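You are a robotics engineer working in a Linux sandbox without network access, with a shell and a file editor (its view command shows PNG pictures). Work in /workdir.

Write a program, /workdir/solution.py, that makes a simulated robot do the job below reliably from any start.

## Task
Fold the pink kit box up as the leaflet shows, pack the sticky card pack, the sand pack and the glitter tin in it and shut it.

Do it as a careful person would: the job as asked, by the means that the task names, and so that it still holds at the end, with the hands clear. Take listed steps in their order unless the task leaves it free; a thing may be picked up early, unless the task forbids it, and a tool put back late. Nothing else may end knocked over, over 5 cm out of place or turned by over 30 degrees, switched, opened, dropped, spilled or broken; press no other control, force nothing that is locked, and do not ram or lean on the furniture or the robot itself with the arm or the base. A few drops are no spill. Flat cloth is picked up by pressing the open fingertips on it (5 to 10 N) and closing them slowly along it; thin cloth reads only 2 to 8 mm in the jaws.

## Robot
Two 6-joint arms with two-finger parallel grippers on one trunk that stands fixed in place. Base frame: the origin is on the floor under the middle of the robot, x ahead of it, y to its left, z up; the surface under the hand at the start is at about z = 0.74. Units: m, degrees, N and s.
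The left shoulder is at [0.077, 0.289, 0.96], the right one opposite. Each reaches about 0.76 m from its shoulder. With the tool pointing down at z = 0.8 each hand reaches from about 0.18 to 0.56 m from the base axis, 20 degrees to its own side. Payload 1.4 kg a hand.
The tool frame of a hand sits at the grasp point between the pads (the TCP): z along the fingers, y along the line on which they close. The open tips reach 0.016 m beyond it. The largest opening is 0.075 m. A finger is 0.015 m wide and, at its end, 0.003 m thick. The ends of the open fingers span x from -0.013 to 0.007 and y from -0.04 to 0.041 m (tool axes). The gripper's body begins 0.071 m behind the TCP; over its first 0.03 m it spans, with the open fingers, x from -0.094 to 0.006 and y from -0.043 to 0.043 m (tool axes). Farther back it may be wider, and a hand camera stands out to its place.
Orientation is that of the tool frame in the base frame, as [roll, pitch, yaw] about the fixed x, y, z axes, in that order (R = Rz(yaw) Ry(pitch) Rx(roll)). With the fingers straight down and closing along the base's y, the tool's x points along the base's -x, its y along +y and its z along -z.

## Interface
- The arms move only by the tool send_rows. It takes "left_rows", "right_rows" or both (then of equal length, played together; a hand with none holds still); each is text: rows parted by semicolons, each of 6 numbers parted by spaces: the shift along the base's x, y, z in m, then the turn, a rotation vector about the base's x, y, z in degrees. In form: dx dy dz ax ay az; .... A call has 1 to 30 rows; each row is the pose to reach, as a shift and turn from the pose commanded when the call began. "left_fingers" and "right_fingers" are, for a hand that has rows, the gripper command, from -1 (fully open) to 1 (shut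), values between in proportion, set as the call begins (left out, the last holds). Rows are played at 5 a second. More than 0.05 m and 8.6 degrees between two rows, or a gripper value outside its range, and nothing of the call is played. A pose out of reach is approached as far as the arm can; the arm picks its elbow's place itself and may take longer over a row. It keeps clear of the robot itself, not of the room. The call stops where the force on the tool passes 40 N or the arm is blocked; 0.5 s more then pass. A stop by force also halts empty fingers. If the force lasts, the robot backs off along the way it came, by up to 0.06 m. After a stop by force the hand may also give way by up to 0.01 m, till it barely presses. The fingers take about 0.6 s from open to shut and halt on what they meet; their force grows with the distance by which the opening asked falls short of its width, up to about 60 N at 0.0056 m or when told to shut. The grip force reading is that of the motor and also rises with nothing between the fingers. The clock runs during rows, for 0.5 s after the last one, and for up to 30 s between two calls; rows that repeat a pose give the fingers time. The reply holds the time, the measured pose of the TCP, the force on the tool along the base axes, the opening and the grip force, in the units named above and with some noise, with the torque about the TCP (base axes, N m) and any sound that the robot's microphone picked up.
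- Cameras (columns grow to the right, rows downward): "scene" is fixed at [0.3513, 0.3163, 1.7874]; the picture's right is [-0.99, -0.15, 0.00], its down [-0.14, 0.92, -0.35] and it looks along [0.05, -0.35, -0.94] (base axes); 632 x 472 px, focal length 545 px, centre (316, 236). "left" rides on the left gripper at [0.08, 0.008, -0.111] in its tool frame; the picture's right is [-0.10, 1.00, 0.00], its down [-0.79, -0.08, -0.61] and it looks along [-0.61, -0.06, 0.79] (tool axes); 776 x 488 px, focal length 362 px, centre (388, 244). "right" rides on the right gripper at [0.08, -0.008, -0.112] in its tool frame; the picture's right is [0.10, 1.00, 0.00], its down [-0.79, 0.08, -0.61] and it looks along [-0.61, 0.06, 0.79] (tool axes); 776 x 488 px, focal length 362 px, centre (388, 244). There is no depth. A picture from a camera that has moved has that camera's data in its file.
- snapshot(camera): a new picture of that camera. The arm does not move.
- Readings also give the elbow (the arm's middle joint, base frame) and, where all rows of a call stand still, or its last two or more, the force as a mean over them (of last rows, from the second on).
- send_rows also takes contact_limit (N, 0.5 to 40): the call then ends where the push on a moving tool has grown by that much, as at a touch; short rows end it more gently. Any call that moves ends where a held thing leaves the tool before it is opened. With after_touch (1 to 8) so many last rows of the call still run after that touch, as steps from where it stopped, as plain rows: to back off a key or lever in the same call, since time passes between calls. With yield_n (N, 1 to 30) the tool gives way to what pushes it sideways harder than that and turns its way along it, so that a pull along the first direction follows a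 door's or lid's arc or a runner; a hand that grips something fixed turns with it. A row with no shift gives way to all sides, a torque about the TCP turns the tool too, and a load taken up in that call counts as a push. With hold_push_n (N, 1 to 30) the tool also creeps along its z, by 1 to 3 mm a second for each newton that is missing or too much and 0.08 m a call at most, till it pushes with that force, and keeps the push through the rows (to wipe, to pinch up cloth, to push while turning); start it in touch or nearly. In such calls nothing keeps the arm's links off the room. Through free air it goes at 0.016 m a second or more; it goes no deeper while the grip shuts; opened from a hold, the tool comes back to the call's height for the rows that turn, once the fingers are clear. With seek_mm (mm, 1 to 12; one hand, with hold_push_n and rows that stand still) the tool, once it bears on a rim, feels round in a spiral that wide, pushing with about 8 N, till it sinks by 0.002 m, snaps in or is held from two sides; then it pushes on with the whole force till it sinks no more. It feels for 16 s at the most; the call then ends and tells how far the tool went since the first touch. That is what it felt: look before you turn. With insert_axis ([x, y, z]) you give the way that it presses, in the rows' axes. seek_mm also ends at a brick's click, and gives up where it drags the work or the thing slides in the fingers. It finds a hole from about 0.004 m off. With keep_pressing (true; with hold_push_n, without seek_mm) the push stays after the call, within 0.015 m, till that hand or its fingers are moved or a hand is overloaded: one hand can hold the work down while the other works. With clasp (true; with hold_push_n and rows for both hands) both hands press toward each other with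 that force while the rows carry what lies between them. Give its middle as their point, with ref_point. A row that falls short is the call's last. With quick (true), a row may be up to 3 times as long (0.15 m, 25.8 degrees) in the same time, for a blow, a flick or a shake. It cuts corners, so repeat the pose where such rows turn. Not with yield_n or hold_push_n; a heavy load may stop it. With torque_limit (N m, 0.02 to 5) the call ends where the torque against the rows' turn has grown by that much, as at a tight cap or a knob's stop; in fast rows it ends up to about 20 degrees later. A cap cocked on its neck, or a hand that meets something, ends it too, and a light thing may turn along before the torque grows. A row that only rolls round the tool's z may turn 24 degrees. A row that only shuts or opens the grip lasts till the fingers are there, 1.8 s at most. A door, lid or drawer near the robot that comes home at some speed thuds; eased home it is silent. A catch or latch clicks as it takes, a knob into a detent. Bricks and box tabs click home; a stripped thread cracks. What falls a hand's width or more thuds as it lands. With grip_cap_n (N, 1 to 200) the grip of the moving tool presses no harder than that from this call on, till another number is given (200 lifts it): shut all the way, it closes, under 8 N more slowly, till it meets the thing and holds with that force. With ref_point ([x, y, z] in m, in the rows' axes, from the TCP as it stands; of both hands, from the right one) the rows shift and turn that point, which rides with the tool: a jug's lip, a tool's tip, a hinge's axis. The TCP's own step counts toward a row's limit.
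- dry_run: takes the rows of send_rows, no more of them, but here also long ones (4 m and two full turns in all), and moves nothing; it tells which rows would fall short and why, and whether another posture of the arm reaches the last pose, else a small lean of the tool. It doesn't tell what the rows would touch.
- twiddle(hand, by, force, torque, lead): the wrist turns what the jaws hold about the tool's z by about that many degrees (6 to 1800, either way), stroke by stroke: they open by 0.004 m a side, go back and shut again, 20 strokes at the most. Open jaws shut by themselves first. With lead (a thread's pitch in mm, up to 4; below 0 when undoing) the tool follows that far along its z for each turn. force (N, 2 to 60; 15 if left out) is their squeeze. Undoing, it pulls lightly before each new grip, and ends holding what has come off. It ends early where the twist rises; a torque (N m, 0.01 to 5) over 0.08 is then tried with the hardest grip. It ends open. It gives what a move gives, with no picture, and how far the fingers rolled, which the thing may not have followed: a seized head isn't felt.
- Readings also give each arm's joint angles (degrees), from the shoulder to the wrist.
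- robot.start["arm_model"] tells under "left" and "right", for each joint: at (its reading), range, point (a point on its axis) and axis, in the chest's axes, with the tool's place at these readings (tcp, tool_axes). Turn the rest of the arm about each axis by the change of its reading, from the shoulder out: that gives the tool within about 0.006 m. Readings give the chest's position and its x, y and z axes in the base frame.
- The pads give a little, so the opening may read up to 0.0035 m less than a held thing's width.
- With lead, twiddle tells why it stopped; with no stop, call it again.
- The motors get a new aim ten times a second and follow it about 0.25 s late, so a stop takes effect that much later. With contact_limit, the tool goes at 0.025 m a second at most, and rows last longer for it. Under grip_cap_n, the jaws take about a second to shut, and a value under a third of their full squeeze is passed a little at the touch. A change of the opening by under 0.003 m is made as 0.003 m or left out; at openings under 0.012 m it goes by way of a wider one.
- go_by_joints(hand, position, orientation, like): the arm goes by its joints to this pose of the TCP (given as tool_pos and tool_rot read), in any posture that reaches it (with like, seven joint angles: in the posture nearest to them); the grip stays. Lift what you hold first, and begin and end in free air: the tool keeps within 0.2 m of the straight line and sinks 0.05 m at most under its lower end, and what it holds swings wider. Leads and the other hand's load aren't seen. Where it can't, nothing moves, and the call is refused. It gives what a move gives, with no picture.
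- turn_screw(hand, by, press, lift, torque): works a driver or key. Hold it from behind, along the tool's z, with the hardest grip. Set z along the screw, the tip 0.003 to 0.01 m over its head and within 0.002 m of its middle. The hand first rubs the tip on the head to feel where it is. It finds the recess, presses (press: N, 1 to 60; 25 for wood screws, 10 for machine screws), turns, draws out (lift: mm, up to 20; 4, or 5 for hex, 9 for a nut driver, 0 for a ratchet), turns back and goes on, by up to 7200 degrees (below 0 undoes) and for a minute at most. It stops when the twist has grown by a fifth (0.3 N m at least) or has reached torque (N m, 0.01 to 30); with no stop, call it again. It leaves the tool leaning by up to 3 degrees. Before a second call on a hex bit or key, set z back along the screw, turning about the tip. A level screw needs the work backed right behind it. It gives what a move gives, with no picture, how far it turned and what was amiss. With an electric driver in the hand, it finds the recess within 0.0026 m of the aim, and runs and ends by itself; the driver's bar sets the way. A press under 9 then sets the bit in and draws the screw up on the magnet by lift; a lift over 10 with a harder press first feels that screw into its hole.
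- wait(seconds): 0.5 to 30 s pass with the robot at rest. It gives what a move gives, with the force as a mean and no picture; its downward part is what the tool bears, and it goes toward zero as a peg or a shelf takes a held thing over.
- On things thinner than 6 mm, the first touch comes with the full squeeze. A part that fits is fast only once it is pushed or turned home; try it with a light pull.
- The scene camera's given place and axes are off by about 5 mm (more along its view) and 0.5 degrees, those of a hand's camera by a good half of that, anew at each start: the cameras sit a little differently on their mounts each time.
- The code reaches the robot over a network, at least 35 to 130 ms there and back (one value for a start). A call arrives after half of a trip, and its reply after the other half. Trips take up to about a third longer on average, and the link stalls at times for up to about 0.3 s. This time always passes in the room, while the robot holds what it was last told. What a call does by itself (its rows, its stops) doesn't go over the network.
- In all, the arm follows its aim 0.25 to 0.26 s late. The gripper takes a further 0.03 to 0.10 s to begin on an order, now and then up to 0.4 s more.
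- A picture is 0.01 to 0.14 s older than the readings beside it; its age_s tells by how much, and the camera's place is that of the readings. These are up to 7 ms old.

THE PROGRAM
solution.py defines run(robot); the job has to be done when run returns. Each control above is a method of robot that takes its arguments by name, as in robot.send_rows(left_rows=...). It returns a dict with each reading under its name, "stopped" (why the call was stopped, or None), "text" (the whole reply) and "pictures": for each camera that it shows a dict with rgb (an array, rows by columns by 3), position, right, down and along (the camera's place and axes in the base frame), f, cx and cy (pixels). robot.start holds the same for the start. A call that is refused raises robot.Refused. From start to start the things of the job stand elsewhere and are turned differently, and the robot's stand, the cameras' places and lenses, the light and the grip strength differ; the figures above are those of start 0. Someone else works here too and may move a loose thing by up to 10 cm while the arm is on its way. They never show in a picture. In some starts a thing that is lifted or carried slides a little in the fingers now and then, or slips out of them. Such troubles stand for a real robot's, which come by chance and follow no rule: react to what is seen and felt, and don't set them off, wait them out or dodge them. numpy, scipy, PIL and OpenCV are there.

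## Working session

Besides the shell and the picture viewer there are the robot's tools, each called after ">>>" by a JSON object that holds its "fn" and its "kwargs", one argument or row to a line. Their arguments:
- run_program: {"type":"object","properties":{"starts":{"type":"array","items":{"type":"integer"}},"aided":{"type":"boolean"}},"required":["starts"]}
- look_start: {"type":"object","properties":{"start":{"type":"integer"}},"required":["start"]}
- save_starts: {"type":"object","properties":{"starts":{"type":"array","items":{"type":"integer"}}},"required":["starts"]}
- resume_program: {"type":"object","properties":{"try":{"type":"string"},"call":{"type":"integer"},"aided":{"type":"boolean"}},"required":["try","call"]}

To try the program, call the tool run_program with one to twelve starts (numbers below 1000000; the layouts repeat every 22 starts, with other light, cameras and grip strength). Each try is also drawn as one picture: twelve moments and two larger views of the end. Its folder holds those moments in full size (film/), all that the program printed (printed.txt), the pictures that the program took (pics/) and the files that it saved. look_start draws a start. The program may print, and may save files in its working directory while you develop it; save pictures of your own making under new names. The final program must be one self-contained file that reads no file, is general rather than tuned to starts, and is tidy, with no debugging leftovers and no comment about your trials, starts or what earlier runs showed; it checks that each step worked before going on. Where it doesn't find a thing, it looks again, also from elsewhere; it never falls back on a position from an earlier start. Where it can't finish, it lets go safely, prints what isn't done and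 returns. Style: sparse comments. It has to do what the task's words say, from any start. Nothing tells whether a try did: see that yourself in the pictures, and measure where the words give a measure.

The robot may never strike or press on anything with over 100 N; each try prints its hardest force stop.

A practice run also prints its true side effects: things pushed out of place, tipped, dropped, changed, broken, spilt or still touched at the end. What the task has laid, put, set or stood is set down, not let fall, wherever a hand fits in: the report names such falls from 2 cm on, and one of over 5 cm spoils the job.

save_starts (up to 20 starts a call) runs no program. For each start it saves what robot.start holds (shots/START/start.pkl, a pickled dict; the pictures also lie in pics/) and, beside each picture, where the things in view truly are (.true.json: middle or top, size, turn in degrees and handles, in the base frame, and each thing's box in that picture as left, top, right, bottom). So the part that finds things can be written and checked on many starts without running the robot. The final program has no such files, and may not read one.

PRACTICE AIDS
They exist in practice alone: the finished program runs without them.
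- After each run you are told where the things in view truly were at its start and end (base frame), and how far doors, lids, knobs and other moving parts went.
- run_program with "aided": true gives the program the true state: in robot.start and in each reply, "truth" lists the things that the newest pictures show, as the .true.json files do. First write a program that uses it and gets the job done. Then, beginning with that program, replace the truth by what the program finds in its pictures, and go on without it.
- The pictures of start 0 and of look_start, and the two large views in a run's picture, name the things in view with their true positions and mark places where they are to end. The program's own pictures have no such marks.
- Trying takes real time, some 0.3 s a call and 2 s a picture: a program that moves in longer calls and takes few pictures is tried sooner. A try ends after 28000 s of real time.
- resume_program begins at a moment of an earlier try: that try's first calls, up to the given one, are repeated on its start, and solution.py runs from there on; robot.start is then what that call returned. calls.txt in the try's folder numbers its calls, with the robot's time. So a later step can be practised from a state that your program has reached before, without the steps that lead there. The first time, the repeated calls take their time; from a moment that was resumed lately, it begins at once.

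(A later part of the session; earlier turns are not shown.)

```bash
cd /workdir; cat steps.py
```

```text
from dev import *
def land(b,box,arm,at,R,pt=TIP,gap=None,high=60,go=True):
    at=np.array(at,float);A=lambda v,f=ZERO:box.aim(v,R,force=f,tip=pt)
    (arm.go if go else arm.move)(A(at+UP*high));arm.move(A(at+UP*5),grip=gap);arm.settle()
    arm.move(A(at-UP*3.5),step=.003)
    for i in range(3):
        p=box.local(arm.pose()[0])
        if p[2]-box.local(arm.aim.p)[2]>1.6: break
        arm.move(arm.aim.moved(-UP*.002))
    return np.array([at[0],at[1],p[2]+.3])
def hold(b,box,arm,at,away,tilt=30,press=22,gap=75,high=70):
    away=np.array([*away,0.]);R=frame(-away*sin(tilt)-UP*cos(tilt),away)
    p=land(b,box,arm,[*at,1.2],R,gap=gap,high=high);arm.move(box.aim(p,R,force=-UP*press));return arm.aim
def against(b,arm,holder,aims,step=.04,share=.6,grip=None):
    rows=[];hrows=[];base=holder.aim
    for end in aims:
        for a in arm.aim.towards(end,step):
            rows+=arm.plan([a],1)[-1:];f=-a.force*share;f[2]=base.force[2]
            hrows+=holder.plan([base.moved(force=f)],1)[-1:]
    return b.play({arm:rows,holder:hrows},{arm:grip})
def drag(b,box,arm,goal,at=(0,0),x=(0,-1,0),press=9,tilt=0):
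    x=np.array(x,float);R=frame(-x*sin(tilt)-UP*cos(tilt),x);p=land(b,box,arm,[*at,1.2],R,gap=75)
    a0=box.aim(p,R,force=-UP*press);a1=goal.aim(p,R,force=-UP*press);d=a1.p-a0.p;t=wrap(goal.yaw()-box.yaw())
    n=np.hypot(np.linalg.norm(d),np.radians(t)*.04);f=d/n*.6*press;tq=UP*np.radians(t)*.04/n*.6*press*.04
    arm.move(a0,Aim(a0.p,a0.R,a0.force+f,torque=tq),Aim(a1.p,a1.R,a1.force+f,torque=tq),step=.012);st(b,goal,arm,'dragged')
    arm.move(a1.moved(),a1.moved(UP*.07))
def lever(b,box,arm,holder,s,peak=22,push=8):
    out=s*X;T=lambda t:frame(-out*sin(t)-UP*cos(t),-Y);R=T(8);pt=pad(np.sign(R[:,1]@out));length=197.5
    A=lambda v,f=ZERO,t=8:box.aim(v,T(t),force=f,tip=pt);edge=out*121.1-UP*1.2
    z=land(b,box,arm,edge+out*7,R,pt,75)[2];edge[2]=z
    arm.move(A(edge+out*7-UP*.3),A(edge-out*8-UP*.3),step=.003);e=box.local(arm.pose()[0]);st(b,box,arm,'z %.1f touch %s'%(z,e));e[2]=z
    arm.aim=A(e,-out*3);arm.wanted=arm.solve(arm.aim)
    def at(a,n=push):
        along=out*cos(a)+UP*sin(a);normal=UP*cos(a)-out*sin(a)
        return A(e+(along-out)*length,-along*n+normal*min(1,a/20),np.interp(a,[12,peak],[8,4]))
    against(b,arm,holder,[at(0)],share=.4)
    path=np.r_[np.cumsum([2,2,3,4,5]),np.arange(24,np.radians(peak)*length,8),np.radians(peak)*length]/length*57.3
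    against(b,arm,holder,map(at,path),share=.4);wait(b,2);st(b,box,arm,'peak')
    against(b,arm,holder,[at(12),at(10,0).moved(),A(e+out*20+UP*35)],step=.015,share=.4);st(b,box,arm,'off')
def first_side(b,box,W,H,s,tilt=33):
    A=HAND[-s]+'side';B=HAND[s]+'side'
    def under(a,r,t=40):
        R=frame([-s*sin(t),0,-cos(t)],-Y)
        return box.aim(np.array([-s*76.5,0,0])+np.array([s*cos(a),0,sin(a)])*r,R,tip=pad(np.sign(R[0,1]*s)))
    W.move(under(8,222),under(1,215),under(1,182),step=.02);st(b,box,W,'under')
    W.move(*[under(a,178) for a in (10,20,tilt-3)],step=.02);st(b,box,W,tilt)
    up=box.tipped(A,tilt);W.move(on_side(up,s,12,lean=10),step=.012,grip=0);wait(b,1.5);st(b,box,W,'grip')
    H.move(H.aim.moved(),back(H.aim,70));home(H);st(b,box,W,'free')
    W.move(*[on_side(box.tipped(A,tilt*(1-t)),s,12+76*t) for t in np.linspace(0,1,6)[1:]],step=.02);st(b,box,W,'down')
def overfold(b,box,W,s,a0,peak=150,**k):
    W.move(*[on_side(box,s,a,force=-UP*3,**k) for a in np.linspace(a0,peak,8)]);wait(b,3);st(b,box,W,'peak')
    W.move(*[on_side(box,s,a,**k) for a in np.linspace(peak,88,5)])
def release(b,box,W,gap=25):
    W.grip(gap);W.move(back(W.aim,60));st(b,box,W,'released')
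def take(b,box,arm,aim,go=True,gap=30):
    arm.move(*([] if go else [lifted(back(aim,35),25)]),back(aim,35),grip=gap) if not go else (arm.go(lifted(back(aim,35),25)),arm.move(back(aim,35),grip=gap));arm.move(aim,step=.02);arm.settle();arm.grip(0);st(b,box,arm,'taken')
def pry1(b,box,arm,s,peak=45,press=16,squeeze=12,lean=0,xs=-1,y=0):
    out=s*X;G=58
    def A(t,z=0,f=0,gap=G):
        R=turn(np.cross(out,UP)*t)@frame([0,sin(lean),-cos(lean)],Y*xs)
        return box.aim(out*71+Y*y+UP*(1.2+z),R,force=-UP*f,tip=pad(-np.sign(R[:,1]@out),gap+3))
    arm.go(A(-3.5,60));arm.move(A(-3.5,6),grip=G);arm.settle();arm.move(A(-3.5,-3),step=.003);st(b,box,arm,'down')
    z=box.local(arm.pose()[0])[2]-1.2
    arm.move(A(-3.5,z,press));st(b,box,arm,'press %.1f'%z)
    arm.move(A(-3.5,z,press,48.6),grip=0,grip_cap_n=squeeze);arm.grip(0);st(b,box,arm,'squeeze %s'%b.last[arm.hand+'_gripper_force'])
    for t0,t1 in ((0,10),(15,25),(30,peak)):
        arm.move(*[A(t,z,press,48.6) for t in np.arange(t0,t1+1,2.5)]);st(b,box,arm,'%d %s'%(t1,b.last[arm.hand+'_gripper_force']))
    wait(b,2);arm.move(A(25,z,press,48.6));st(b,box,arm,'back');arm.move(A(25,z,4,60),grip=60,grip_cap_n=200);arm.move(A(10,60));st(b,box,arm,'off')
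def between(a,b,t):
    return Box.lying(*(a.centre+(b.centre-a.centre)*t)[:2],a.yaw()+wrap(b.yaw()-a.yaw())*t,a.angles)
def carry(b,box,arm,goal,pose):
    n=int(max(abs(wrap(goal.yaw()-box.yaw()))/6,np.linalg.norm(goal.centre-box.centre)/.02))+1
    arm.move(*[lifted(pose(between(box,goal,t)),4) for t in np.linspace(0,1,n+1)],pose(goal));arm.settle();st(b,goal,arm,'carried');return goal
def ear(b,box,arm,s,e,peak=162,a0=-11):
    P=lambda a,**k:ear_push(box,s,e,a,**k)
    arm.move(lifted(P(a0,off=14),50),grip=0);arm.move(P(a0,off=14))
    arm.move(*[P(a) for a in np.arange(a0,90,10)],P(90));st(b,box,arm,90)
    arm.move(*[P(a) for a in np.arange(100,peak,10)],P(peak));wait(b,2.5);st(b,box,arm,peak)
    arm.move(*[P(a) for a in (135,115,95,75)],lifted(P(75),50));st(b,box,arm,'ear done')
def holdside(b,box,arm,s,y,lean,go=False,press=8):
    take(b,box,arm,on_side(box,s,88,y=y,lean=lean),go=go);arm.move(on_side(box,s,88,y=y,lean=lean,force=-UP*press))
def letgo(b,box,arm):
    arm.move(arm.aim.moved());release(b,box,arm)
def front_up(b,box,W,H,xs=1,t=57):
    R=frame([0,sin(t),-cos(t)],X*xs);held=H.aim;up=np.sign(R[2,1])
    P=lambda a,r,f=0:box.aim(box.local(box.bent({'front wall':a}).at((0,-69-r,-1.2),'front wall')),R,force=f*np.array([0,sin(a),cos(a)]),tip=TIP+[0,up*.003,0])
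    S=lambda y,z:box.aim((0,y,z),R)
    W.go(S(-200,70));H.move(lifted(held.moved(),40),step=.02);st(b,box,H,'lifted')
    W.move(S(-195,8),grip=0);W.settle();W.move(S(-150,8));st(b,box,W,'under')
    H.move(held.moved(),held,step=.01);st(b,box,H,'lowered')
    W.move(*[P(a,78,min(4,a/6)) for a in np.arange(15,91,15)],step=.02);st(b,box,W,'front up')
def rolling(box,phi,xs=1,r=26,gap=None,M=.3):
    wt=min(phi*.6,90);iw=phi-wt;bx=box.bent({'front wall':90,'wall top':wt,'inner wall':iw})
    I=box.local(bx.at((0,-121-r,-1.2),'inner wall'));zo=min(26,I[2])
    t=np.clip(atan2(I[2]-zo,I[1]+70.2),0,57);g=min((I[1]+70.2)/cos(t) if phi>60 else 99,phi*.75) if gap is None else gap
    R=frame([0,sin(t),-cos(t)],X*xs);Fi=M*1000/(r+7*(phi<130));Fo=max(0,(M*1000-Fi*(r+7*cos(iw)+45*cos(phi)))/26)
    return box.aim(I,R,force=[0,Fi*cos(phi)+Fo*.7,-Fi*sin(phi)],tip=TIP+[0,np.sign(R[1,1]+R[2,1])*(g/2+np.interp(phi,[20,60],[3,0]))/1000,0]),g
def roll_in(b,box,W,xs=1):
    for phi in np.arange(0,181,15):
        a,g=rolling(box,phi,xs);W.move(a,grip=g if phi<180 else 0,step=.006,grip_cap_n=40 if phi==180 else 200);st(b,box,W,'%d %.0f %.0f'%(phi,g,b.last[W.hand+'_gripper_force']))
def on_front(box,x=0,z=24,xs=1,force=ZERO,lean=0):
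    return box.aim((x,-65.5,z),frame([-xs*sin(lean)*0+sin(lean),0,-cos(lean)],X*xs),force=force)
def prebend(b,box,W,a=28):
    P=lambda t,f=2:on_front(box.tipped('back wall',t),force=-UP*f)
    W.move(*[P(t) for t in np.linspace(0,a,6)]);wait(b,2);st(b,box,W,'tipped');W.move(*[P(t,0) for t in np.linspace(a,0,6)])
def carry(b,box,arm,goal,pose,lift=14):
    n=int(max(abs(wrap(goal.yaw()-box.yaw()))/6,np.linalg.norm(goal.centre-box.centre)/.02))+1
    arm.move(*[lifted(pose(between(box,goal,t)),lift) for t in np.linspace(0,1,n+1)]);arm.settle();arm.move(pose(goal));st(b,goal,arm,'carried');return goal
def flapfold(b,box,arm,n,peak,u,lean,r=20,a0=36,gap=34,xs=None):
    flat=box.bent({'back wall':0,'lid':0});P=lambda a,bx=flat,**k:on_panel(bx,n,a,u,lean,r,xs=xs,**k)
    a=P(a0);p=box.at(box.bent({}).local(box.centre)+PANELS[n][1]+PANELS[n][2]*r+np.cross(UP,PANELS[n][2])*u,n)
    up=p[2]-flat.at(PANELS[n][1])[2];low=Aim(p-UP*.007,a.R,point=pad(np.sign(-a.R[2,1]),gap));low.p[2]=max(low.p[2],TABLE+.004)
    out=low.moved(box.R@PANELS[n][2]*.026)
    arm.go(lifted(out,60));arm.move(out,grip=gap);arm.settle();arm.move(low,step=.01);st(b,box,arm,'low %.0f'%(up*1000))
    arm.move(a.moved(UP*up*.5),grip=0,step=.005);arm.grip(0);st(b,box,arm,'grip')
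    arm.move(*[P(t,force=-UP*3) for t in np.linspace(a0,peak,8)]);wait(b,3);st(b,box,arm,'peak')
    arm.move(*[P(t) for t in np.linspace(peak,.65*(peak-12),5)]);release(b,box,arm)
def prebend(b,box,W,H,a=32,xs=1,t=55):
    R=rot_z(-15)@frame([0,-sin(t),-cos(t)],X*xs);held=W.aim.moved();up=np.sign(R[2,1])
    P=lambda a,r=190,f=0:box.aim(box.local(box.bent({'back wall':a}).at((0,69+r,-1.2),'back wall')),R,force=f*np.array([0,-sin(a),cos(a)]),tip=TIP+[0,up*.003,0])
    S=lambda y,z:box.aim((0,y,z),R)
    H.go(S(305,70));W.move(lifted(held,35),step=.02);st(b,box,W,'lifted')
    H.move(S(300,8),grip=0);H.settle();H.move(S(255,8));st(b,box,H,'under')
    W.move(held,held.moved(force=-UP*6),step=.01)
    H.move(*[P(v,f=1.5) for v in np.linspace(8,a,4)],step=.02);wait(b,2);st(b,box,H,'bent')
    H.move(*[P(v) for v in np.linspace(a,6,4)],S(305,22),S(305,70));st(b,box,H,'off');W.move(held)
import feas
def pack(b,box,arm,name,width,slot,cam):
    t=truth(b)[name];p=np.array([*t['centre'][:2],TABLE+.004]);best=[]
    for yaw in (np.arange(0,360,15) if 'tin' in name else t['yaw']+np.array([0,180])):
        for lx in (20,):
          for ly in (0,8):
            for sx in(1,):
              for sy in (1,-1):
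                R=rot_z(yaw)@rot_y(sx*lx)@rot_x(sy*ly)@frame(-UP,X);a=Aim(p+UP*width*sin(ly)/2000,R)
                best.append((min(feas.worst([(arm.hand,a),(arm.hand,lifted(a,60))])[0],20)-lx*.3-ly*.6,sx*lx,a))
    _,lx,a=max(best,key=lambda v:v[0]);print(name,_,lx)
    arm.go(lifted(a,60));arm.move(lifted(a,25),grip=width+16);arm.settle();arm.move(a,step=.012);arm.grip(0,grip_cap_n=12);arm.grip(0);arm.move(lifted(a,60));st(b,box,arm,'picked')
    g=box.aim((*slot,5.2),rot_z(cam)@rot_y(lx)@frame(-UP,X));arm.go(lifted(g,80));arm.move(lifted(g,48));arm.settle();arm.move(lifted(g,8),step=.02);arm.settle();arm.move(lifted(g,-1),step=.004)
    arm.grip(width+6,grip_cap_n=200);arm.move(lifted(g,80));print(box.local(np.array(truth(b)[name]['centre'])),truth(b)[name]['yaw']-box.yaw());home(arm)
def on_lid(box,bw,lid,d=108,f=2.5,down=0,x=0):
    psi=bw+lid;t=np.interp(psi,[100,165],[55,20]);R=rot_z(-25*t/55)@frame([0,-sin(t),-cos(t)],X-UP*.25)
    p=box.local(box.bent({'back wall':bw,'lid':lid}).at((x,114+d,-1.2),'lid'))
    return box.aim(p,R,force=f*np.array([0,-sin(psi),cos(psi)])-UP*down,tip=TIP+[0,np.sign(R[2,1])*np.interp(psi,[110,150],[.003,-.001]),0])
def raise_lid(b,box,W,H):
    grip=box.aim((48,-65.5,26),frame([-sin(42),0,-cos(42)],X));take(b,box,W,grip);W.move(grip.moved(force=-UP*6))
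    a=on_lid(box,0,0);S=lambda y,z:box.aim((0,y,z),box.R.T@a.R)
    H.go(S(270,70));H.move(S(265,6),grip=0);H.settle();H.move(S(232,5),step=.01);st(b,box,H,'under')
    for seg in ([(15,3),(30,8),(45,12)],[(60,14),(75,16),(88,18)],[(88,28)]):
        H.move(*[on_lid(box,*v,f=2 if v[0]<88 else 2.6,down=v[1]>20) for v in seg],step=.02);st(b,box,H,seg[-1])
    W.move(W.aim.moved(),grip=24);W.move(lifted(back(W.aim,42),8),step=.02);st(b,box,H,'W out');W.move(W.aim.moved(box.R@(-Y*.1)))
def edge_hold(box,t=30,f=ZERO,z=0):
    return box.aim((0,-69,45.5+z),frame([0,sin(t),-cos(t)],-Y),force=f,tip=np.array([.001,0,.016]))
def raise_lid(b,box,W,H):
    grip=box.aim((0,-65.5,24),frame([-sin(10),0,-cos(10)],X));take(b,box,W,grip);W.move(grip.moved(force=-UP*6))
    a=on_lid(box,0,0);S=lambda y,z:box.aim((0,y,z),box.R.T@a.R)
    H.go(S(270,70));H.move(S(265,6),grip=0);H.settle();H.move(S(232,5),step=.01);st(b,box,H,'under')
    for seg in ([(15,3),(30,8),(45,12)],[(60,14),(75,16),(88,14)],[(70,8),(50,5)]):
        H.move(*[on_lid(box,*v,f=2 if v[0]!=50 else 0) for v in seg],step=.02);st(b,box,H,seg[-1])
    W.move(W.aim.moved(),grip=24);W.move(back(W.aim,50),step=.02);st(b,box,H,'W out')
def back_up(b,box,W,H):
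    held=W.aim.moved();a=on_lid(box,0,0);S=lambda y,z:box.aim((0,y,z),box.R.T@a.R)
    H.go(S(305,70));W.move(lifted(held,35),step=.02)
    H.move(S(300,8),grip=0);H.settle();H.move(S(255,8));st(b,box,H,'under')
    W.move(held,held.moved(force=-UP*6),step=.01)
    for seg in ([(12,8),(30,13),(45,14)],[(60,15),(75,16),(90,18)],[(70,10),(45,2)]):
        H.move(*[on_lid(box,*v,d=143,f=1.6 if v[1]>2 else 0) for v in seg],step=.025);st(b,box,H,seg[-1])
    H.move(back(H.aim,50));W.move(held);st(b,box,H,'off')
def front(box,xs=1,l=10,force=ZERO): return box.aim((0,-65.5,24),frame([-xs*sin(l),0,-cos(l)],X*xs),force=force)
def wing(box,s,a,lean=65,y=204,r=23): return on_panel(box,HAND[s]+'lid wing',a,s*(y-178),-s*lean,r)
def wingfold(b,box,H,s,peak=152):
    P=lambda a:wing(box,s,a);H.go(back(P(0),50));H.move(back(P(0),35),grip=26);H.move(P(0),step=.02);H.settle();H.grip(0);st(b,box,H,'wing')
    H.move(*[P(a) for a in np.linspace(0,peak,11)[1:]]);wait(b,2);st(b,box,H,'peak')
    H.move(*[P(a) for a in np.linspace(peak,86,5)]);H.grip(22);H.move(back(H.aim,55));st(b,box,H,'off')
def tuckfold(b,box,H,peak=130,lean=15):
    bw=box.angles['back wall'];P=lambda w,a:on_panel(box.bent({'back wall':w}),'lid flap',a,0,lean,18)
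    H.go(back(P(bw,0),50));H.move(back(P(bw,0),35),grip=26);H.move(P(bw,0),step=.02);H.settle();H.grip(0);st(b,box,H,'flap')
    H.move(*[P(np.interp(a,[0,90],[bw,12]),a) for a in np.linspace(0,peak,11)[1:]]);wait(b,2);st(b,box,H,'peak')
    H.move(*[P(w,a) for w,a in np.linspace((12,peak),(28,.65*(peak-12)),5)]);H.grip(22);H.move(back(H.aim,55));st(b,box,H,'off')
def wing(box,s,a,lean=68,y=204,r=24): return on_panel(box,HAND[s]+'lid wing',a,s*(y-178),-s*lean,r)
def wingfold(b,box,H,s,peak=152,a0=20):
    P=lambda a:wing(box,s,a);H.go(back(P(a0),45));H.move(back(P(a0),35),grip=32);H.move(P(a0),step=.02);H.settle();H.grip(0);st(b,box,H,'wing')
    H.move(*[P(a) for a in np.linspace(a0,peak,11)[1:]]);wait(b,2);st(b,box,H,'peak')
    H.move(*[P(a) for a in np.linspace(peak,86,5)]);H.grip(22);H.move(back(H.aim,45));st(b,box,H,'off')
def horn(box,z=0,f=ZERO,y=-66,t=30):
    return box.aim((0,y,46.7+z),frame([0,sin(t),-cos(t)],X),force=f,tip=np.array([.001,.006,.016]))
def on_lid(box,bw,lid,d=108,f=2.5,down=0,x=0):
    psi=bw+lid;t=np.interp(psi,[100,165],[55,25]);R=rot_z(-25*t/55)@frame([0,-sin(t),-cos(t)],X)
    p=box.local(box.bent({'back wall':bw,'lid':lid}).at((x,114+d,-1.2),'lid'))
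    return box.aim(p,R,force=f*np.array([0,-sin(psi),cos(psi)])-UP*down,tip=TIP+[0,np.sign(R[2,1])*np.interp(psi,[110,150],[.003,-.001]),0])
def shut(b,box,W,H,bw0):
    H.go(back(on_lid(box,bw0-12,0,110,0),50));H.move(on_lid(box,bw0-12,0,110,0),grip=0)
    H.move(*[on_lid(box,*v,d=110,f=2) for v in ((bw0+10,8),(60,12),(80,14),(90,16),(70,8),(50,4))]);st(b,box,H,'raised')
    W.move(W.aim.moved(),grip=24);W.move(back(W.aim,50));W.move(horn(box,30),grip=6);W.move(horn(box,6));W.settle();W.move(horn(box,-1),step=.003);st(b,box,W,'edge')
    W.move(horn(box,f=[0,3,-20]));st(b,box,W,'press')
    H.move(*[on_lid(box,*v,d=98) for v in ((70,10),(90,14))])
    for l in (30,45,55,62,68,74,80):
        H.move(on_lid(box,90,l,98,f=3),step=.015);st(b,box,H,l)
    W.move(horn(box),horn(box,8,y=-90),horn(box,40,y=-130));st(b,box,H,'free')
    H.move(on_lid(box,90,90,98,f=5),step=.005);st(b,box,H,90)
    H.move(on_lid(box,90,90,98,f=20));wait(b,3);st(b,box,H,'pressed')
    H.move(on_lid(box,90,90,98,f=0),lifted(H.aim,70),step=.015);st(b,box,H,'off');home(H);home(W);wait(b,10);snap(b,'scene');st(b,box,H,'end')
def resync(b,arm):
    h=arm.hand;b.last=b.robot.go_by_joints(hand=h,position=list(np.array(b.last[h+'_tool_pos'])+[0,0,.01]),orientation=list(b.last[h+'_tool_rot']),like=list(b.last[h+'_joint angles']))
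def wipe(box,u,gap,t=8,f=0):
    """anvil finger behind the lid, its tip u mm from the flap's crease"""
    R=frame([0,-cos(t),-sin(t)],X);a=box.aim((0,242-u,-2),R,'lid',tip=TIP+[0,-np.sign(R[2,1])*gap/2000,0]);a.force=box.place('lid')[1]@(-Y*f);return a
def flatten(b,box,W,H,gap=11):
    H.move(lifted(H.aim,40));H.move(lifted(wipe(box,-40,30),60),wipe(box,-40,30),grip=30);H.move(wipe(box,-8,30));H.settle();st(b,box,H,'before')
    for u,f in ((5,6),(15,10),(25,8),(36,4)): against(b,H,W,[wipe(box,u,30,f=f)],step=.005);st(b,box,H,u)
    H.move(wipe(box,38,gap,t=0),grip=gap);H.grip(gap);wait(b,2);st(b,box,H,'flat')
    H.move(wipe(box,38,40,t=0),grip=40);H.move(wipe(box,-40,40));W.move(W.aim.moved(force=-UP*6));st(b,box,H,'off')
def shut(b,box,W,H,bw0,bw=87):
    held=front(box,l=25);a=on_lid(box,0,0);S=lambda y,z:box.aim((0,y,z),box.R.T@a.R)
    H.move(S(275,70),grip=0);W.move(lifted(held,30),step=.02)
    H.move(S(270,8));H.settle();H.move(S(228,8));W.move(held,held.moved(force=-UP*6),step=.01)
    H.move(*[on_lid(box,*v,d=112,f=2) for v in ((12,8),(30,12),(60,14),(80,14),(91,16))]);wait(b,2);H.move(*[on_lid(box,*v,d=112,f=0) for v in ((70,8),(52,4))]);st(b,box,H,'raised')
    W.move(W.aim.moved(),grip=24);W.move(back(W.aim,50));W.move(edge_hold(box,z=30),grip=75);W.move(edge_hold(box,z=6));W.settle();W.move(edge_hold(box,z=-1),step=.003)
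    W.move(edge_hold(box,f=[0,3,-18]));st(b,box,W,'press')
    H.move(*[on_lid(box,*v,d=98) for v in ((70,10),(90,14))])
    for l in (30,48):
        H.move(on_lid(box,90,l,98,f=3),step=.015);st(b,box,H,l)
    W.move(edge_hold(box),W.aim.moved(box.R@(-Y*.05+UP*.015)));st(b,box,W,'free')
    for l in (62,70,76,82):
        H.move(on_lid(box,bw,l,98,f=3),step=.015);st(b,box,H,l)
    H.move(on_lid(box,90,90,98,f=4),step=.005);st(b,box,H,90)
    H.move(on_lid(box,90,90,98,f=14));wait(b,3);st(b,box,H,'pressed')
    H.move(on_lid(box,90,90,98,f=0),lifted(H.aim,70),step=.015);st(b,box,H,'off');wait(b,10);st(b,box,H,'end')
def tuckfold(b,box,H,peak=150,lean=15,low=4):
    bw=box.angles['back wall']
    def P(w,a,M=0):
        p=on_panel(box.bent({'back wall':w}),'lid flap',a,0,lean,19);p.torque=box.R@X*M;return p
    H.go(back(P(bw,0),50));H.move(back(P(bw,0),35),grip=26);H.move(P(bw,0),step=.02);H.settle();H.grip(0);st(b,box,H,'flap')
    H.move(*[P(np.interp(a,[0,90],[bw,low]),a,.3) for a in np.linspace(0,peak,11)[1:]]);wait(b,2);st(b,box,H,'peak')
    H.move(*[P(w,a) for w,a in np.linspace((low,peak),(22,.65*(peak-12)),5)]);H.grip(22);H.move(back(H.aim,55));st(b,box,H,'off')
def over(box,bw,a,f=0,off=0,r=26):
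    t=np.interp(a+bw,[100,170],[45,12]);R=frame([0,-sin(t),-cos(t)],X);g=a+bw
    p=box.local(box.bent({'back wall':bw,'lid':0,'lid flap':a}).at((0,242+r,-1.2-off),'lid flap'))
    return box.aim(p,R,force=f*np.array([0,-sin(g),cos(g)-.3]),tip=TIP+[0,np.sign(R[2,1])*.002,.001])
def flatten(b,box,W,H,peak=170):
    bw=box.angles['back wall'];H.move(lifted(over(box,bw,86,off=20),50),grip=0);H.move(over(box,bw,86,off=20),over(box,bw,86,off=6));H.settle();st(b,box,H,'before')
    for seg in ([(bw,88,1),(bw/2,92,4),(0,98,8)],[(0,115,10),(0,130,10)],[(0,150,10),(0,peak,10)]):
        against(b,H,W,[over(box,*v) for v in seg],step=.008);st(b,box,H,seg[-1])
    wait(b,2);st(b,box,H,'flat')
    against(b,H,W,[over(box,*v) for v in ((0,150,6),(0,125,4),(8,105,1),(bw,95,0,15))],step=.012);H.move(back(H.aim,40));st(b,box,H,'off')
def rim(box,z=0,f=ZERO,y=-65,t=45,g=10):
    return box.aim((0,y,47+z),frame([0,sin(t),-cos(t)],X),force=f,tip=np.array([.001,-g/2000,.016]))
def span(box,bw,lid,f=5,fwd=0,down=0,d=None,G=66):
    """front finger on the lid, rear finger behind the back wall"""
    psi=bw+lid;e=180-psi;t=min(e+7,56);R=rot_z(-20*np.interp(psi,[100,140],[1,0]))@frame([0,-sin(t),-cos(t)],X)
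    d=np.interp(e,[0,25,50],[64.5,61,62]) if d is None else d
    p=box.local(box.bent({'back wall':bw,'lid':lid}).at((0,114+d,-1.2),'lid'))
    a=box.aim(p,R,force=f*np.array([0,-sin(psi),cos(psi)])-UP*down-Y*fwd,tip=np.array([.001,G/2000+.0015,.016]))
    a.torque=box.R@np.cross(R@np.array([0,-G/1000,0]),-Y*fwd);return a
def tuck(box,bw,lid,a,r=24,f=0,off=0,t=55):
    bx=box.bent({'back wall':bw,'lid':lid,'lid flap':a});p=box.local(bx.at((0,242+r,-1.2-off),'lid flap'))
    return box.aim(p,frame([0,sin(t),-cos(t)],X),force=f*unit([0,1,-.12]),tip=np.array([.001,0,.016]))
def both(b,A,B,pairs,step=.006):
    ra=[];rb=[]
    for a,c in pairs:
        n=max(len(A.aim.towards(a,step)),len(B.aim.towards(c,step)))
        for arm,end,rows in ((A,a,ra),(B,c,rb)):
            s=arm.aim;p=s.tcp()+s.R@end.point;v=turn_of(end.R@s.R.T)
            for t in np.arange(1,n+1)/n: rows+=arm.plan([Aim(p+(end.p-p)*t,turn(v*t)@s.R,s.force+(end.force-s.force)*t,end.point,s.torque+(end.torque-s.torque)*t)],1)[-1:]
    return b.play({A:ra,B:rb})
def again_up(b,box,W,H):
    bw0=box.angles['back wall'];P=lambda *v,f=2:on_lid(box,*v,d=112,f=f)
    H.move(lifted(H.aim,40));H.move(lifted(back(P(bw0-14,0,f=0),60),90),grip=0);H.move(back(P(bw0-14,0,f=0),60),P(bw0-14,0,f=0))
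    H.move(*[P(*v) for v in ((bw0+10,8),(60,12),(80,14),(91,22))]);wait(b,3);st(b,box,H,'up');H.move(P(70,8),P(40,2,f=0));H.move(back(H.aim,40));st(b,box,H,'raised')
def shut(b,box,W,H,a0=67):
    bw0=box.angles['back wall']
    W.go(rim(box,40),grip=10);W.move(rim(box,6));W.settle();W.move(rim(box,-1),step=.003);W.move(rim(box,f=[0,5,-20]));st(b,box,W,'press')
    H.move(back(span(box,bw0-8,0,0),50),grip=66);H.move(span(box,bw0-8,0,0))
    for seg in ([(60,8),(75,12),(90,16)],[(90,32),(90,54)]): H.move(*[span(box,*v,f=4,down=2) for v in seg],step=.012);st(b,box,H,seg[-1])
    W.move(rim(box),rim(box,10),rim(box,14,y=-95),step=.015);st(b,box,W,'free');H.move(span(box,88,65,f=4,down=2),step=.008);H.settle();st(b,box,H,'low')
    W.move(tuck(box,88,65,a0,off=22),grip=0);W.move(tuck(box,88,65,a0,off=4));W.settle();st(b,box,W,'at')
    for l,a,f in ((66,a0+5,8),(67,90,12),(68,108,12),(74,108,12),(80,106,12),(83,104,12)):
        both(b,W,H,[(tuck(box,88,l,a,f=f),span(box,88,l,fwd=f*.8))]);st(b,box,W,(l,a));st(b,box,H,'   H')
    both(b,W,H,[(tuck(box,88,83,90,off=8),span(box,88,83,f=8))]);W.move(back(W.aim,40));st(b,box,W,'out')
    H.move(span(box,88,92,f=14),step=.004);wait(b,1);st(b,box,H,'down')
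    H.move(span(box,88,92,f=0));H.move(H.aim.moved(box.R@Y*.008),grip=75);H.move(lifted(H.aim,60),step=.015);st(b,box,H,'off');wait(b,10);st(b,box,H,'end')
def stop(box,y=0,fwd=0,G=66,t=45):
    return box.aim((0,70.2+y,34),frame([0,-sin(t),-cos(t)],X),force=[0,-fwd,0],tip=np.array([.001,-G/2000,.016]))
def vee(box,psi,u,f=0,bw=86,G=42,rel=33,up=0):
    """lower fingertip u mm beyond the flap's crease, the upper one on the lid"""
    bx=box.bent({'back wall':bw,'lid':psi-bw});n=G*sin(rel)-1.2-up;rel=max(rel,188-psi+(155-psi)*.6);R=frame([0,-sin(rel),cos(rel)],X)
    a=bx.aim((0,242+u,n),R,'lid',tip=np.array([.001,G/2000,.016]));a.force=f*unit(box.at((0,70,40))-a.p);return a
def shut(b,box,W,H,a0=67):
    bw0=box.angles['back wall']
    W.go(rim(box,40),grip=10);W.move(rim(box,6));W.settle();W.move(rim(box,-1),step=.003);W.move(rim(box,f=[0,5,-20]));st(b,box,W,'press')
    H.move(back(span(box,bw0-8,0,0),50),grip=66);H.move(span(box,bw0-8,0,0))
    H.move(*[span(box,*v,f=4,down=1) for v in ((60,8),(75,12),(90,16),(90,32),(90,45))],step=.012);H.move(stop(box,0,2).moved(force=box.R@[0,-2,-4]),step=.008);st(b,box,H,'stop')
    W.move(rim(box),rim(box,10),rim(box,14,y=-105),step=.015);st(b,box,W,'free')
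    W.move(vee(box,135,24,bw=90,up=-9).moved(box.R@Y*-.07+UP*.02),lifted(vee(box,135,22,bw=90,up=-9),20),grip=42);W.move(vee(box,135,22,bw=90,up=-9),vee(box,155,20,bw=89),step=.01);W.settle();st(b,box,W,'vee')
    for psi,u,f in ((155,8,4),(155,-2,12),(156,-14,18),(163,-14,18),(170,-14,18)):
        both(b,W,H,[(vee(box,psi,u,f),stop(box,0,f*.85))]);st(b,box,W,(psi,u));st(b,box,H,'   H')
    both(b,W,H,[(vee(box,171,0,8),stop(box,0,7)),(vee(box,171,14,0),stop(box,0,2))]);st(b,box,W,'out')
    P=lambda z,f:box.aim((0,-32,46.2+z),frame(-UP,X),force=-UP*f,tip=np.array([.001,-.0225,.016]))
    W.move(P(14,3),P(0,10),P(0,16),step=.005);wait(b,1);st(b,box,W,'down')
    H.move(stop(box,12),back(stop(box,12),50));W.move(P(0,0),P(60,0),step=.015);st(b,box,W,'off');wait(b,10);st(b,box,H,'end')
def shut(b,box,W,H,a0=67):
    bw0=box.angles['back wall']
    W.go(rim(box,40),grip=10);W.move(rim(box,6));W.settle();W.move(rim(box,-1),step=.003);W.move(rim(box,f=[0,5,-20]));st(b,box,W,'press')
    H.move(back(span(box,bw0-8,0,0),50),grip=66);H.move(span(box,bw0-8,0,0))
    H.move(*[span(box,*v,f=4,down=1) for v in ((60,8),(75,12),(90,16),(90,32),(90,45))],step=.012);H.move(stop(box,-6,2).moved(force=box.R@[0,-2,-4]),step=.008);st(b,box,H,'stop')
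    W.move(rim(box),rim(box,10),rim(box,14,y=-105),step=.015);st(b,box,W,'free')
    W.move(vee(box,135,24,bw=90,up=-9).moved(box.R@Y*-.07+UP*.02),lifted(vee(box,135,22,bw=90,up=-9),20),grip=42);W.move(vee(box,135,22,bw=90,up=-9),vee(box,157,20,bw=89),step=.01);W.settle();st(b,box,W,'vee')
    for psi,u,f in ((157,8,2),(157,2,4),(157,-4,5),(162,-5,5),(167,-5,5)):
        bx=Box(box.at((0,box.local(np.array(truth(b)['pink kit box']['centre']))[1],0)),box.R)
        a=vee(bx,psi,u,f,bw=88);a.force=a.force-UP*2
        both(b,W,H,[(a,stop(box,-6,f))]);st(b,box,W,(psi,u));st(b,box,H,'   H')
    both(b,W,H,[(vee(bx,168,14,0).moved(force=-UP*3),stop(box,-6,1))]);st(b,box,W,'out')
    P=lambda z,f:bx.aim((0,-32,46.2+z),frame([0,sin(10),-cos(10)],X),force=-UP*f,tip=np.array([.001,-.0225,.016]))
    W.move(P(14,3),P(0,8),P(0,14),step=.005);wait(b,3);st(b,box,W,'down')
    H.move(stop(box,12),back(stop(box,12),50));W.move(P(0,0),P(50,0),step=.015);st(b,box,W,'off');wait(b,10);st(b,box,H,'end')
```

```bash
cd /workdir; cat poses.py dev.py solution.py tmp/t3.py o.sh film.py; cat core.py | head -250
```

```text
from model import *
X,Y=np.eye(3)[:2]
def on_side(box,s,a=None,y=0,lean=20,r=22,force=ZERO):
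    """fingers astride side s, pointing towards +y by lean"""
    n=HAND[s]+'side';box=box if a is None else box.bent({n:a})
    return box.aim((s*(76.5+r),y,0),frame([-s*cos(lean),sin(lean),0],-Y*np.sign(lean)),n,force)
def ear_push(box,s,e,a,lean=42,r=40,off=5):
    """e=-1 front, +1 back"""
    n=HAND[s]+('front ear' if e<0 else 'back ear');p=box.bent({n:a}).at((s*(76.5+21),e*(66+r),-off),n)
    return Aim(p,box.R@frame([0,-e*sin(lean),-cos(lean)],e*Y))
def hook(box,phi,gap=None,tilt=None,xs=1,fw=90,r=35,x=0):
    b=box.bent({'front wall':fw,'wall top':phi/2,'inner wall':phi/2})
    I=box.local(b.at((x,-121-r,-1.2),'inner wall'));O=np.array([x,-70.2,22])
    t=np.clip(atan2(*(I-O)[:0:-1]),0,60) if tilt is None else tilt
    g=(I[1]-O[1])/cos(t) if gap is None else gap
    R=frame([0,sin(t),-cos(t)],X*xs)
    return box.aim(I,R,tip=TIP+[0,np.sign(R[1,1]+R[2,1])*g/2000,0]),g,t
def on_panel(box,n,a=None,u=0,lean=20,r=22,force=ZERO,xs=None):
    """fingers astride panel n; lean>0 points along cross(UP,way); the camera is on the lower side unless xs=-1"""
    _,c,way,_=PANELS[n];t=np.cross(UP,way);box=box if a is None else box.bent({n:a})
    return box.aim(c+way*r+t*u,frame(-way*cos(lean)+t*sin(lean),-t*np.sign(lean)*(xs or 1)),n,force)
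import pickle,sys,cv2,hashlib,os
from poses import *
np.set_printoptions(precision=1,suppress=True,linewidth=200)
def quiet(): sys.stdout=open('out.txt','w',buffering=1)
def truth(b): return {t['name'].replace('pink kit box ',''):t for t in b.last.get('truth',[])}
def truebox(b):
    T=truth(b);t=T['pink kit box'];A=[(0,0)];W=[t['centre'][:2]]
    for n in ('back wall','front wall','left side','right side'):
        if n in T: A.append(PANELS[n][1][:2]);W.append(T[n]['pivot'][:2])
    A=np.array(A)/1000;W=np.array(W);yaw=t['yaw']
    return Box.lying(*(W-A@rot_z(yaw)[:2,:2].T).mean(0),yaw,{n:T[n]['now'] for n in PANELS if 'now' in T.get(n,{})})
def ang(b): return ' '.join('%s=%.0f'%(''.join(w[0] for w in n.split()),t['now']) for n,t in sorted(truth(b).items()) if abs(t.get('now',0))>1.5)
def now(b,n): return truth(b).get(n,{}).get('now',np.nan)
def st(b,box,arm=None,m=''):
    t=truth(b).get('pink kit box');s=''
    if t: s='box %s %.0f %g'%(box.local(np.array(t['centre'])).round().astype(int),wrap(t['yaw']-box.yaw()),t['tilt'])
    if arm: s='e%s F%s g%.1f '%((box.R.T@(arm.pose()[0]-arm.aim.p)*1000).round().astype(int),(box.R.T@arm.force()).round().astype(int),arm.gap())+s
    snd=[l for l in b.last['text'].split('\n') if 'sound' in l or 'click' in l or 'heard' in l]
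    print('#%d'%getattr(b.robot,'n',0),m,s,ang(b),*snd)
def snap(b,c):
    r=b.robot.snapshot(camera=c)
    if r.get('truth'): b.last=dict(b.last,truth=r['truth'])
    return r['pictures'][c]
def home(a): a.go(Aim([.25,.5*SIDE[a.hand],.98],DOWN,point=ZERO))
def pad(sign,gap=75): return TIP+[0,sign*gap/2000,0]
def key(r): return hashlib.md5(str((r['time'],list(r['left_tool_pos']),list(r['right_tool_pos']))).encode()).hexdigest()[:12]
class Tap:
    save=True
    def __init__(s,robot,b,n=0): s.robot=robot;s.b=b;s.Refused=robot.Refused;s.start=robot.start;s.n=n
    def __getattr__(s,name):
        def call(**kw):
            r=getattr(s.robot,name)(**kw);s.n+=1
            if s.save and 'left_tool_pos' in r and name!='dry_run':
                pickle.dump(({h:{k:v for k,v in a.__dict__.items() if k!='bot'} for h,a in s.b.arms.items()},dict(s.b.memo,truth=r.get('truth'),at=np.r_[r['left_tool_pos'],r['right_tool_pos']]),s.n),open('/workdir/tmp/st/%d_%s.pkl'%(s.n,key(r)),'wb'))
            return r
        return call
def begin(robot,call,name=None):
    quiet();b=Bot(robot);b.memo={}
    if name:
        d=pickle.load(open('/workdir/tmp/%s.pkl'%name,'rb'))
        for h,a in b.arms.items(): a.error=d['x'][h];a.cov=d['P'][h];a.resume();a.command=d['cmd'][h]
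    else:
        import glob
        C=[pickle.load(open(f,'rb')) for f in sorted(glob.glob('/workdir/tmp/st/%d_*.pkl'%call),key=os.path.getmtime)[::-1]]
        d,b.memo,call=min(C,key=lambda c:np.linalg.norm(c[1]['at']-np.r_[robot.start['left_tool_pos'],robot.start['right_tool_pos']]) if 'at' in c[1] else .002+round(sum(np.linalg.norm(c[0][h]['command'][0]-robot.start[h+'_tool_pos']) for h in SIDE)/.03))
        for h,a in b.arms.items(): a.__dict__.update(d[h])
    b.robot=Tap(robot,b,call);return b,b.arms['left'],b.arms['right']
def wait(b,t): b.last=b.robot.wait(seconds=t)
def back(a,mm): return a.moved(-a.R[:,2]*mm/1000)
def lifted(a,mm): return a.moved(UP*mm/1000)
import sys
sys.path.insert(0,'/workdir')
from steps import *
def run(robot):
    b,L,R=begin(robot,275);box=Box.lying(.42175,-.02625,180);log=[]
    def shot(c):
        p=snap(b,c);log.append(dict(cam=c,pic=p,q={h:a.joints() for h,a in b.arms.items()},err={h:a.error for h,a in b.arms.items()},truth=b.last['truth'],gap={h:a.gap() for h,a in b.arms.items()}))
    shot('scene');shot('left');shot('right')
    L.go(rim(box,60),grip=75);shot('left');home(R);shot('scene')
    L.go(Aim([.40,.05,.90],rot_z(-30)@DOWN));shot('left')
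    home(L);shot('scene')
    R.go(Aim([.38,-.22,.93],rot_z(40)@DOWN),grip=75);shot('right')
    pickle.dump(log,open('log.pkl','wb'))
import sys;sys.path.insert(0,'/workdir')
from kit import *
import pickle,json,time
np.set_printoptions(precision=1,suppress=True,linewidth=200)
class Rb:pass
r=Rb();r.start=pickle.load(open('shots/0/start.pkl','rb'));link=Link(r);A={h:Arm(link,h) for h in SIDE}
def plan(box,leans):
    W=[]
    for h,s,cam,lean in product(SIDE,(1,-1),(1,-1),leans):
        P=lever_poses(box,s,cam,lean);W.append((A[h].ease(P,75),h,s,cam,lean,P))
    W.sort(key=lambda w:-w[0]);best=(-99,)
    for e,h,s,cam,lean,P in W[:5]:
        if e<max(best[0],-5): break
        H=A['left' if h=='right' else 'right'];bodies=[A[h].posed(p,75)[1] for p in P[:4]];up=box.tipped(NAME[-s]+'side',33)
        for y,(t,az),roll in product((-40,0,40),[(0,0)]+list(product((18,36),(-90,-45,0,45,90))),(-60,0,60)):
            at=box.at((-s*93,y,1.2));a=Aim(at,leaning(H.hand,at,t,az,roll));v=min(e,H.ease([a,a.lifted(40)],0))
            if v<=best[0]: continue
            pts=H.posed(a,0)[1];v=min(v,min(500*apart(pts,b)-5 for b in bodies),500*np.min((up.distance(pts)-RADII)[FINGERS:]))
            if v>best[0]: best=(v,round(e),h,s,cam,lean,y,t,az,roll)
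    return best
for s in range(22):
    t=[t for t in json.load(open('shots/%d/pics/000_scene.true.json'%s))['things'] if t['name']=='pink kit box'][0]
    box=Box.lying(*t['centre'][:2],t['yaw']);t0=time.time();O=np.vstack(box.outlines())
    print(s,t['centre'][:2],t['yaw'],'x %.2f %.2f'%(O[:,0].min(),O[:,0].max()),*['%.0f %s'%(b[0],b[1:]) for b in (plan(box,(15,)),plan(box,(-15,0,15,30)))],'%.1f'%(time.time()-t0))
#!/bin/bash
R=$(ls -d /workdir/runs/* | tail -1); echo $R; cat $R/out.txt | cut -c1-${1:-250}; grep -A30 Traceback $R/printed.txt | tail -6
grep SAVED $R/out.txt | while read a n t; do echo -n "$n: "; grep -E " $t s| $t " $R/calls.txt | cut -c1-60 | tail -1; done
import cv2,numpy as np,sys,glob
R=sorted(glob.glob('/workdir/runs/*'))[-1] if sys.argv[1]=='-' else glob.glob('/workdir/runs/%s*'%sys.argv[1])[0]
F=sorted(glob.glob(R+'/film/*.png'));idx=[int(i) for i in sys.argv[2].split(',')]
x0,y0,x1,y1=[float(v) for v in sys.argv[3].split(',')] if len(sys.argv)>3 else (.15,.25,.75,.9)
out=[]
for i in idx:
    x=cv2.imread(F[i]);h,w=x.shape[:2];x=x[int(h*y0):int(h*y1),int(w*x0):int(w*x1)];k=(1500/min(3,len(idx)) if len(idx)>1 else 800)/x.shape[1]
    x=cv2.resize(x,None,fx=k,fy=k,interpolation=cv2.INTER_CUBIC);cv2.putText(x,F[i].split('/')[-1],(5,20),0,.6,(0,255,255),2);out.append(x)
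while len(out)>3 and len(out)%3: out.append(out[0]*0)
cv2.imwrite('/workdir/tmp/a.png',np.vstack([np.hstack(out[i:i+3]) for i in range(0,len(out),3)]))
import numpy as np
from scipy.spatial.transform import Rotation as Rot

TABLE = 0.74
SIDE = {'left': 1, 'right': -1}
OTHER = {'left': 'right', 'right': 'left'}
LIMITS = np.array([[-148, 173], [-88, 118], [2, 175], [-88, 88], [2, 178], [-118, 118.]])
STIFFNESS = np.array([4.4, 7.1, 4.4, .39, .33, .18])
FRICTION = np.array([.08, .24, .14, .45, .55, .62])
FLEX = np.array([.01, .028, .01, .44, .43, .1])
FLANGE = np.array([[0, 0, 1.], [0, 1, 0], [-1, 0, 0]])
DOWN = np.diag([-1., 1, -1])
TIP = np.array([.0015, 0, .014])
ZERO = np.zeros(3)
# Arm errors: joint offsets, base shift, base tilt, link lengths, sag, camera shift, camera turn.
ERROR_MEAN = np.r_[0, .65, -.1, 0, 0, 0, 0, 0, -3.3, 0, -1, -1.7, -1.4, -.5, 0, .28, .05, .44, .43, 0, np.zeros(6)]
ERROR_SD = np.r_[1, .5, .5, 2, 2, 2.5, 10, 6, 3, .15, .2, .8, .8, .6, .01, .1, .1, .15, .15, .05, [2.7] * 3, [.25] * 3]


class Failed(Exception):
    pass


def sin(a):
    return np.sin(np.radians(a))


def cos(a):
    return np.cos(np.radians(a))


def atan2(y, x):
    return np.degrees(np.arctan2(y, x))


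def wrap(a):
    return (a + 180) % 360 - 180


def unit(v):
    return np.asarray(v, float) / np.linalg.norm(v)


def rot_x(a):
    return np.array([[1., 0, 0], [0, cos(a), -sin(a)], [0, sin(a), cos(a)]])


def rot_y(a):
    return np.array([[cos(a), 0, sin(a)], [0, 1., 0], [-sin(a), 0, cos(a)]])


def rot_z(a):
    return np.array([[cos(a), -sin(a), 0], [sin(a), cos(a), 0], [0, 0, 1.]])


def turn(v):
    return Rot.from_rotvec(np.radians(v)).as_matrix()


def turn_of(R):
    return np.degrees(Rot.from_matrix(R).as_rotvec())


def frame(z, x):
    """Tool axes with the fingers along z and the camera side towards x."""
    z = unit(z)
    x = unit(x - np.dot(x, z) * z)
    return np.c_[x, np.cross(z, x), z]


def arm_base(hand):
    return np.array([.06, .3 * SIDE[hand], .96])


def chain(hand, q, link=ZERO):
    """Joint points, joint axes and the tool's pose."""
    s, base = SIDE[hand], arm_base(hand)
    R0 = rot_z(-s * q[0])
    shoulder = base + R0 @ [.02, 0, 0]
    R1 = R0 @ rot_y(q[1])
    elbow = shoulder + R1 @ [0, 0, .264 + link[0]]
    R2 = R1 @ rot_y(q[2] - 90)
    fore = elbow + R2 @ [.245 + link[1], 0, .06 + .24 * link[1]]
    R3 = R2 @ rot_y(q[3])
    wrist = fore + R3 @ [.074 + link[2], 0, 0]
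    R4 = R3 @ rot_z(s * (q[4] - 90))
    R5 = R4 @ rot_x(-s * q[5])
    points = np.array([base, shoulder, elbow, fore, wrist, wrist])
    axes = np.array([[0, 0, -s], R0[:, 1], R0[:, 1], R0[:, 1], s * R3[:, 2], -s * R4[:, 0]])
    return points, axes, wrist + R5 @ [.1663, 0, -.044], R5 @ FLANGE


def inverse(hand, p, R):
    s = SIDE[hand]
    w = p - .1663 * R[:, 2] - .044 * R[:, 0] - arm_base(hand)
    yaw = atan2(w[1], w[0])
    z = rot_z(-yaw) @ R[:, 2]
    pitch, swing = atan2(-z[2], z[0]), np.degrees(np.arcsin(np.clip(z[1], -1, 1)))
    M = (rot_z(yaw) @ rot_y(pitch) @ rot_z(swing)).T @ R @ FLANGE.T
    r, u = np.hypot(w[0], w[1]) - .02 - .074 * cos(pitch), w[2] + .074 * sin(pitch)
    upper, fore = .264, np.hypot(.245, .06)
    c = (r * r + u * u - upper ** 2 - fore ** 2) / (2 * upper * fore)
    if abs(c) > 1:
        return None
    bend = np.degrees(np.arccos(c))
    shoulder = atan2(r, u) - atan2(fore * sin(bend), upper + fore * c)
    elbow = bend + atan2(.06, .245)
    return np.array([-s * yaw, shoulder, elbow, pitch - shoulder - elbow + 90, 90 + s * swing,
                     -s * atan2(M[2, 1], M[1, 1])])


def margin(hand, p, R):
    q = inverse(hand, p, R)
    return -99 if q is None else min(np.min(q - LIMITS[:, 0]), np.min(LIMITS[:, 1] - q), q[2] - 20)


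def levers(hand, q, point):
    """Joint torques for each newton at a point of the tool."""
    points, axes, p, R = chain(hand, q)
    return np.cross(axes, p + R @ point - points)


def gravity(hand, q):
    P, A, p, R = chain(hand, q)
    masses = [(1.47, (P[1] + P[2]) / 2), (.98, (P[2] + P[3]) / 2),
              (.47, P[3] + (P[4] - P[3]) * .676 + SIDE[hand] * A[4] * .03),
              (.4, P[4] + R[:, 2] * .01), (.7, p - R @ [.035, 0, .09])]
    torque = np.zeros(6)
    for j, (mass, centre) in enumerate(masses, 2):
        d = centre - P[:j]
        torque[:j] -= 9.81 * mass * (A[:j, 0] * d[:, 1] - A[:j, 1] * d[:, 0])
    return torque / [1, 10, 5, 1, 1, 1]


def true_pose(hand, q, error):
    p, R = chain(hand, q + error[:6] + error[14:20] * gravity(hand, q), error[11:14] / 1000)[2:]
    tilt = turn([error[9], error[10], 0])
    return arm_base(hand) + tilt @ (p - arm_base(hand)) + error[6:9] / 1000, tilt @ R


def camera_pose(hand, q, error):
    s = SIDE[hand]
    p, R = true_pose(hand, q, error)
    mount = frame([-.6088, -.0596 * s, .791], np.array([-.0974 * s, .9952, 0]))
    return p + R @ (np.array([.0803, .0078 * s, -.1119]) + error[20:23] / 1000), R @ turn(error[23:26]) @ mount


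class Aim:
    """A pose of a point of the tool, and the force and torque that it is to exert there."""

    def __init__(self, p, R, force=ZERO, point=TIP, torque=ZERO):
        self.p, self.R, self.point = np.array(p, float), R, np.array(point, float)
        self.force, self.torque = np.array(force, float), np.array(torque, float)

    def tcp(self):
        return self.p - self.R @ self.point

    def moved(self, shift=ZERO, force=ZERO):
        return Aim(self.p + shift, self.R, force, self.point)

    def towards(self, end, step):
        p = self.tcp() + self.R @ end.point
        v = turn_of(end.R @ self.R.T)
        n = max(np.linalg.norm(end.p - p) / step, np.linalg.norm(end.tcp() - self.tcp()) / .04,
                np.linalg.norm(v) / 6.5, np.linalg.norm(end.force - self.force) / 5)
        n = max(1, int(np.ceil(n - 1e-3)))
        return [Aim(p + (end.p - p) * t, turn(v * t) @ self.R, self.force + (end.force - self.force) * t, end.point,
                    self.torque + (end.torque - self.torque) * t) for t in np.arange(1, n + 1) / n]


class Arm:
    def __init__(self, bot, hand):
        self.bot, self.hand = bot, hand
        self.error, self.cov = ERROR_MEAN.copy(), np.diag(ERROR_SD ** 2)
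        self.resume()

    def resume(self):
        self.command = self.reading()
        self.wanted, self.lead = self.joints(), np.zeros(6)
        self.aim = Aim(*true_pose(self.hand, self.wanted, self.error), point=ZERO)

    def reading(self):
        last = self.bot.last
        return (np.array(last[self.hand + '_tool_pos']),
                Rot.from_euler('xyz', last[self.hand + '_tool_rot'], degrees=True).as_matrix())

    def joints(self):
        coarse = np.delete(self.bot.last[self.hand + '_joint angles'], 2)
        fine = inverse(self.hand, *self.reading())
        return fine if fine is not None and abs(fine - coarse).max() < 1 else coarse

    def gap(self):
        return self.bot.last[self.hand + '_finger_gap'] * 1000

    def force(self):
        """The force that the tool exerts, from how far the joints trail their command."""
        q, commanded = self.joints(), inverse(self.hand, *self.command)
        if commanded is None:
            return ZERO
        A = levers(self.hand, q, self.aim.point) / (STIFFNESS * FRICTION)[:, None]
        return np.linalg.lstsq(A, (commanded - q - self.lead) / FRICTION, rcond=None)[0]

    def pose(self, point=None):
        q = self.joints()
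        q = q - FLEX * (levers(self.hand, q, self.aim.point) @ self.force())
        p, R = true_pose(self.hand, q, self.error)
        return p + R @ (self.aim.point if point is None else point), R

    def solve(self, aim):
        p, R = aim.tcp(), aim.R
        for _ in range(3):
            q = inverse(self.hand, p, R)
            if q is None:
                raise Failed('a pose is out of reach')
            at, axes = true_pose(self.hand, q, self.error)
            p, R = p + aim.tcp() - at, aim.R @ axes.T @ R
        if np.any(q < LIMITS[:, 0]) or np.any(q > LIMITS[:, 1]):
            raise Failed('a pose is out of reach %s' % q)
        return q

    def loaded(self, q, aim):
        torque = levers(self.hand, q, aim.point) @ aim.force + chain(self.hand, q)[1] @ aim.torque
        return chain(self.hand, q + self.lead + torque * (1 / STIFFNESS + FLEX))[2:]

    def plan(self, aims, step):
        """Commanded poses that lead the joints by their friction and by the load."""
        poses = []
        for end in aims:
            for self.aim in self.aim.towards(end, step):
                q = self.solve(self.aim)
                self.lead = np.clip(self.lead + 2 * (q - self.wanted), -FRICTION, FRICTION)
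                self.wanted = q
                poses.append(self.loaded(q, self.aim))
        return poses

    def move(self, *aims, step=.04, grip=None, **options):
        return self.bot.play({self: self.plan(aims, step)}, {self: grip}, **options)

    def settle(self, rounds=2, within=.0007):
        bias = np.zeros(6)
        for k in range(rounds):
            miss = self.wanted - self.joints()
            if np.linalg.norm(np.radians(miss) @ levers(self.hand, self.wanted, self.aim.point)) < within:
                break
            off = abs(miss) > .3 * FRICTION
            same = off & (self.lead * miss > .9 * FRICTION * abs(miss))
            bias += np.clip(miss, -FRICTION, FRICTION) * same
            self.lead = np.where(off, FRICTION * np.sign(miss), self.lead)
            self.bot.play({self: [self.loaded(self.wanted + bias, self.aim)]})
```

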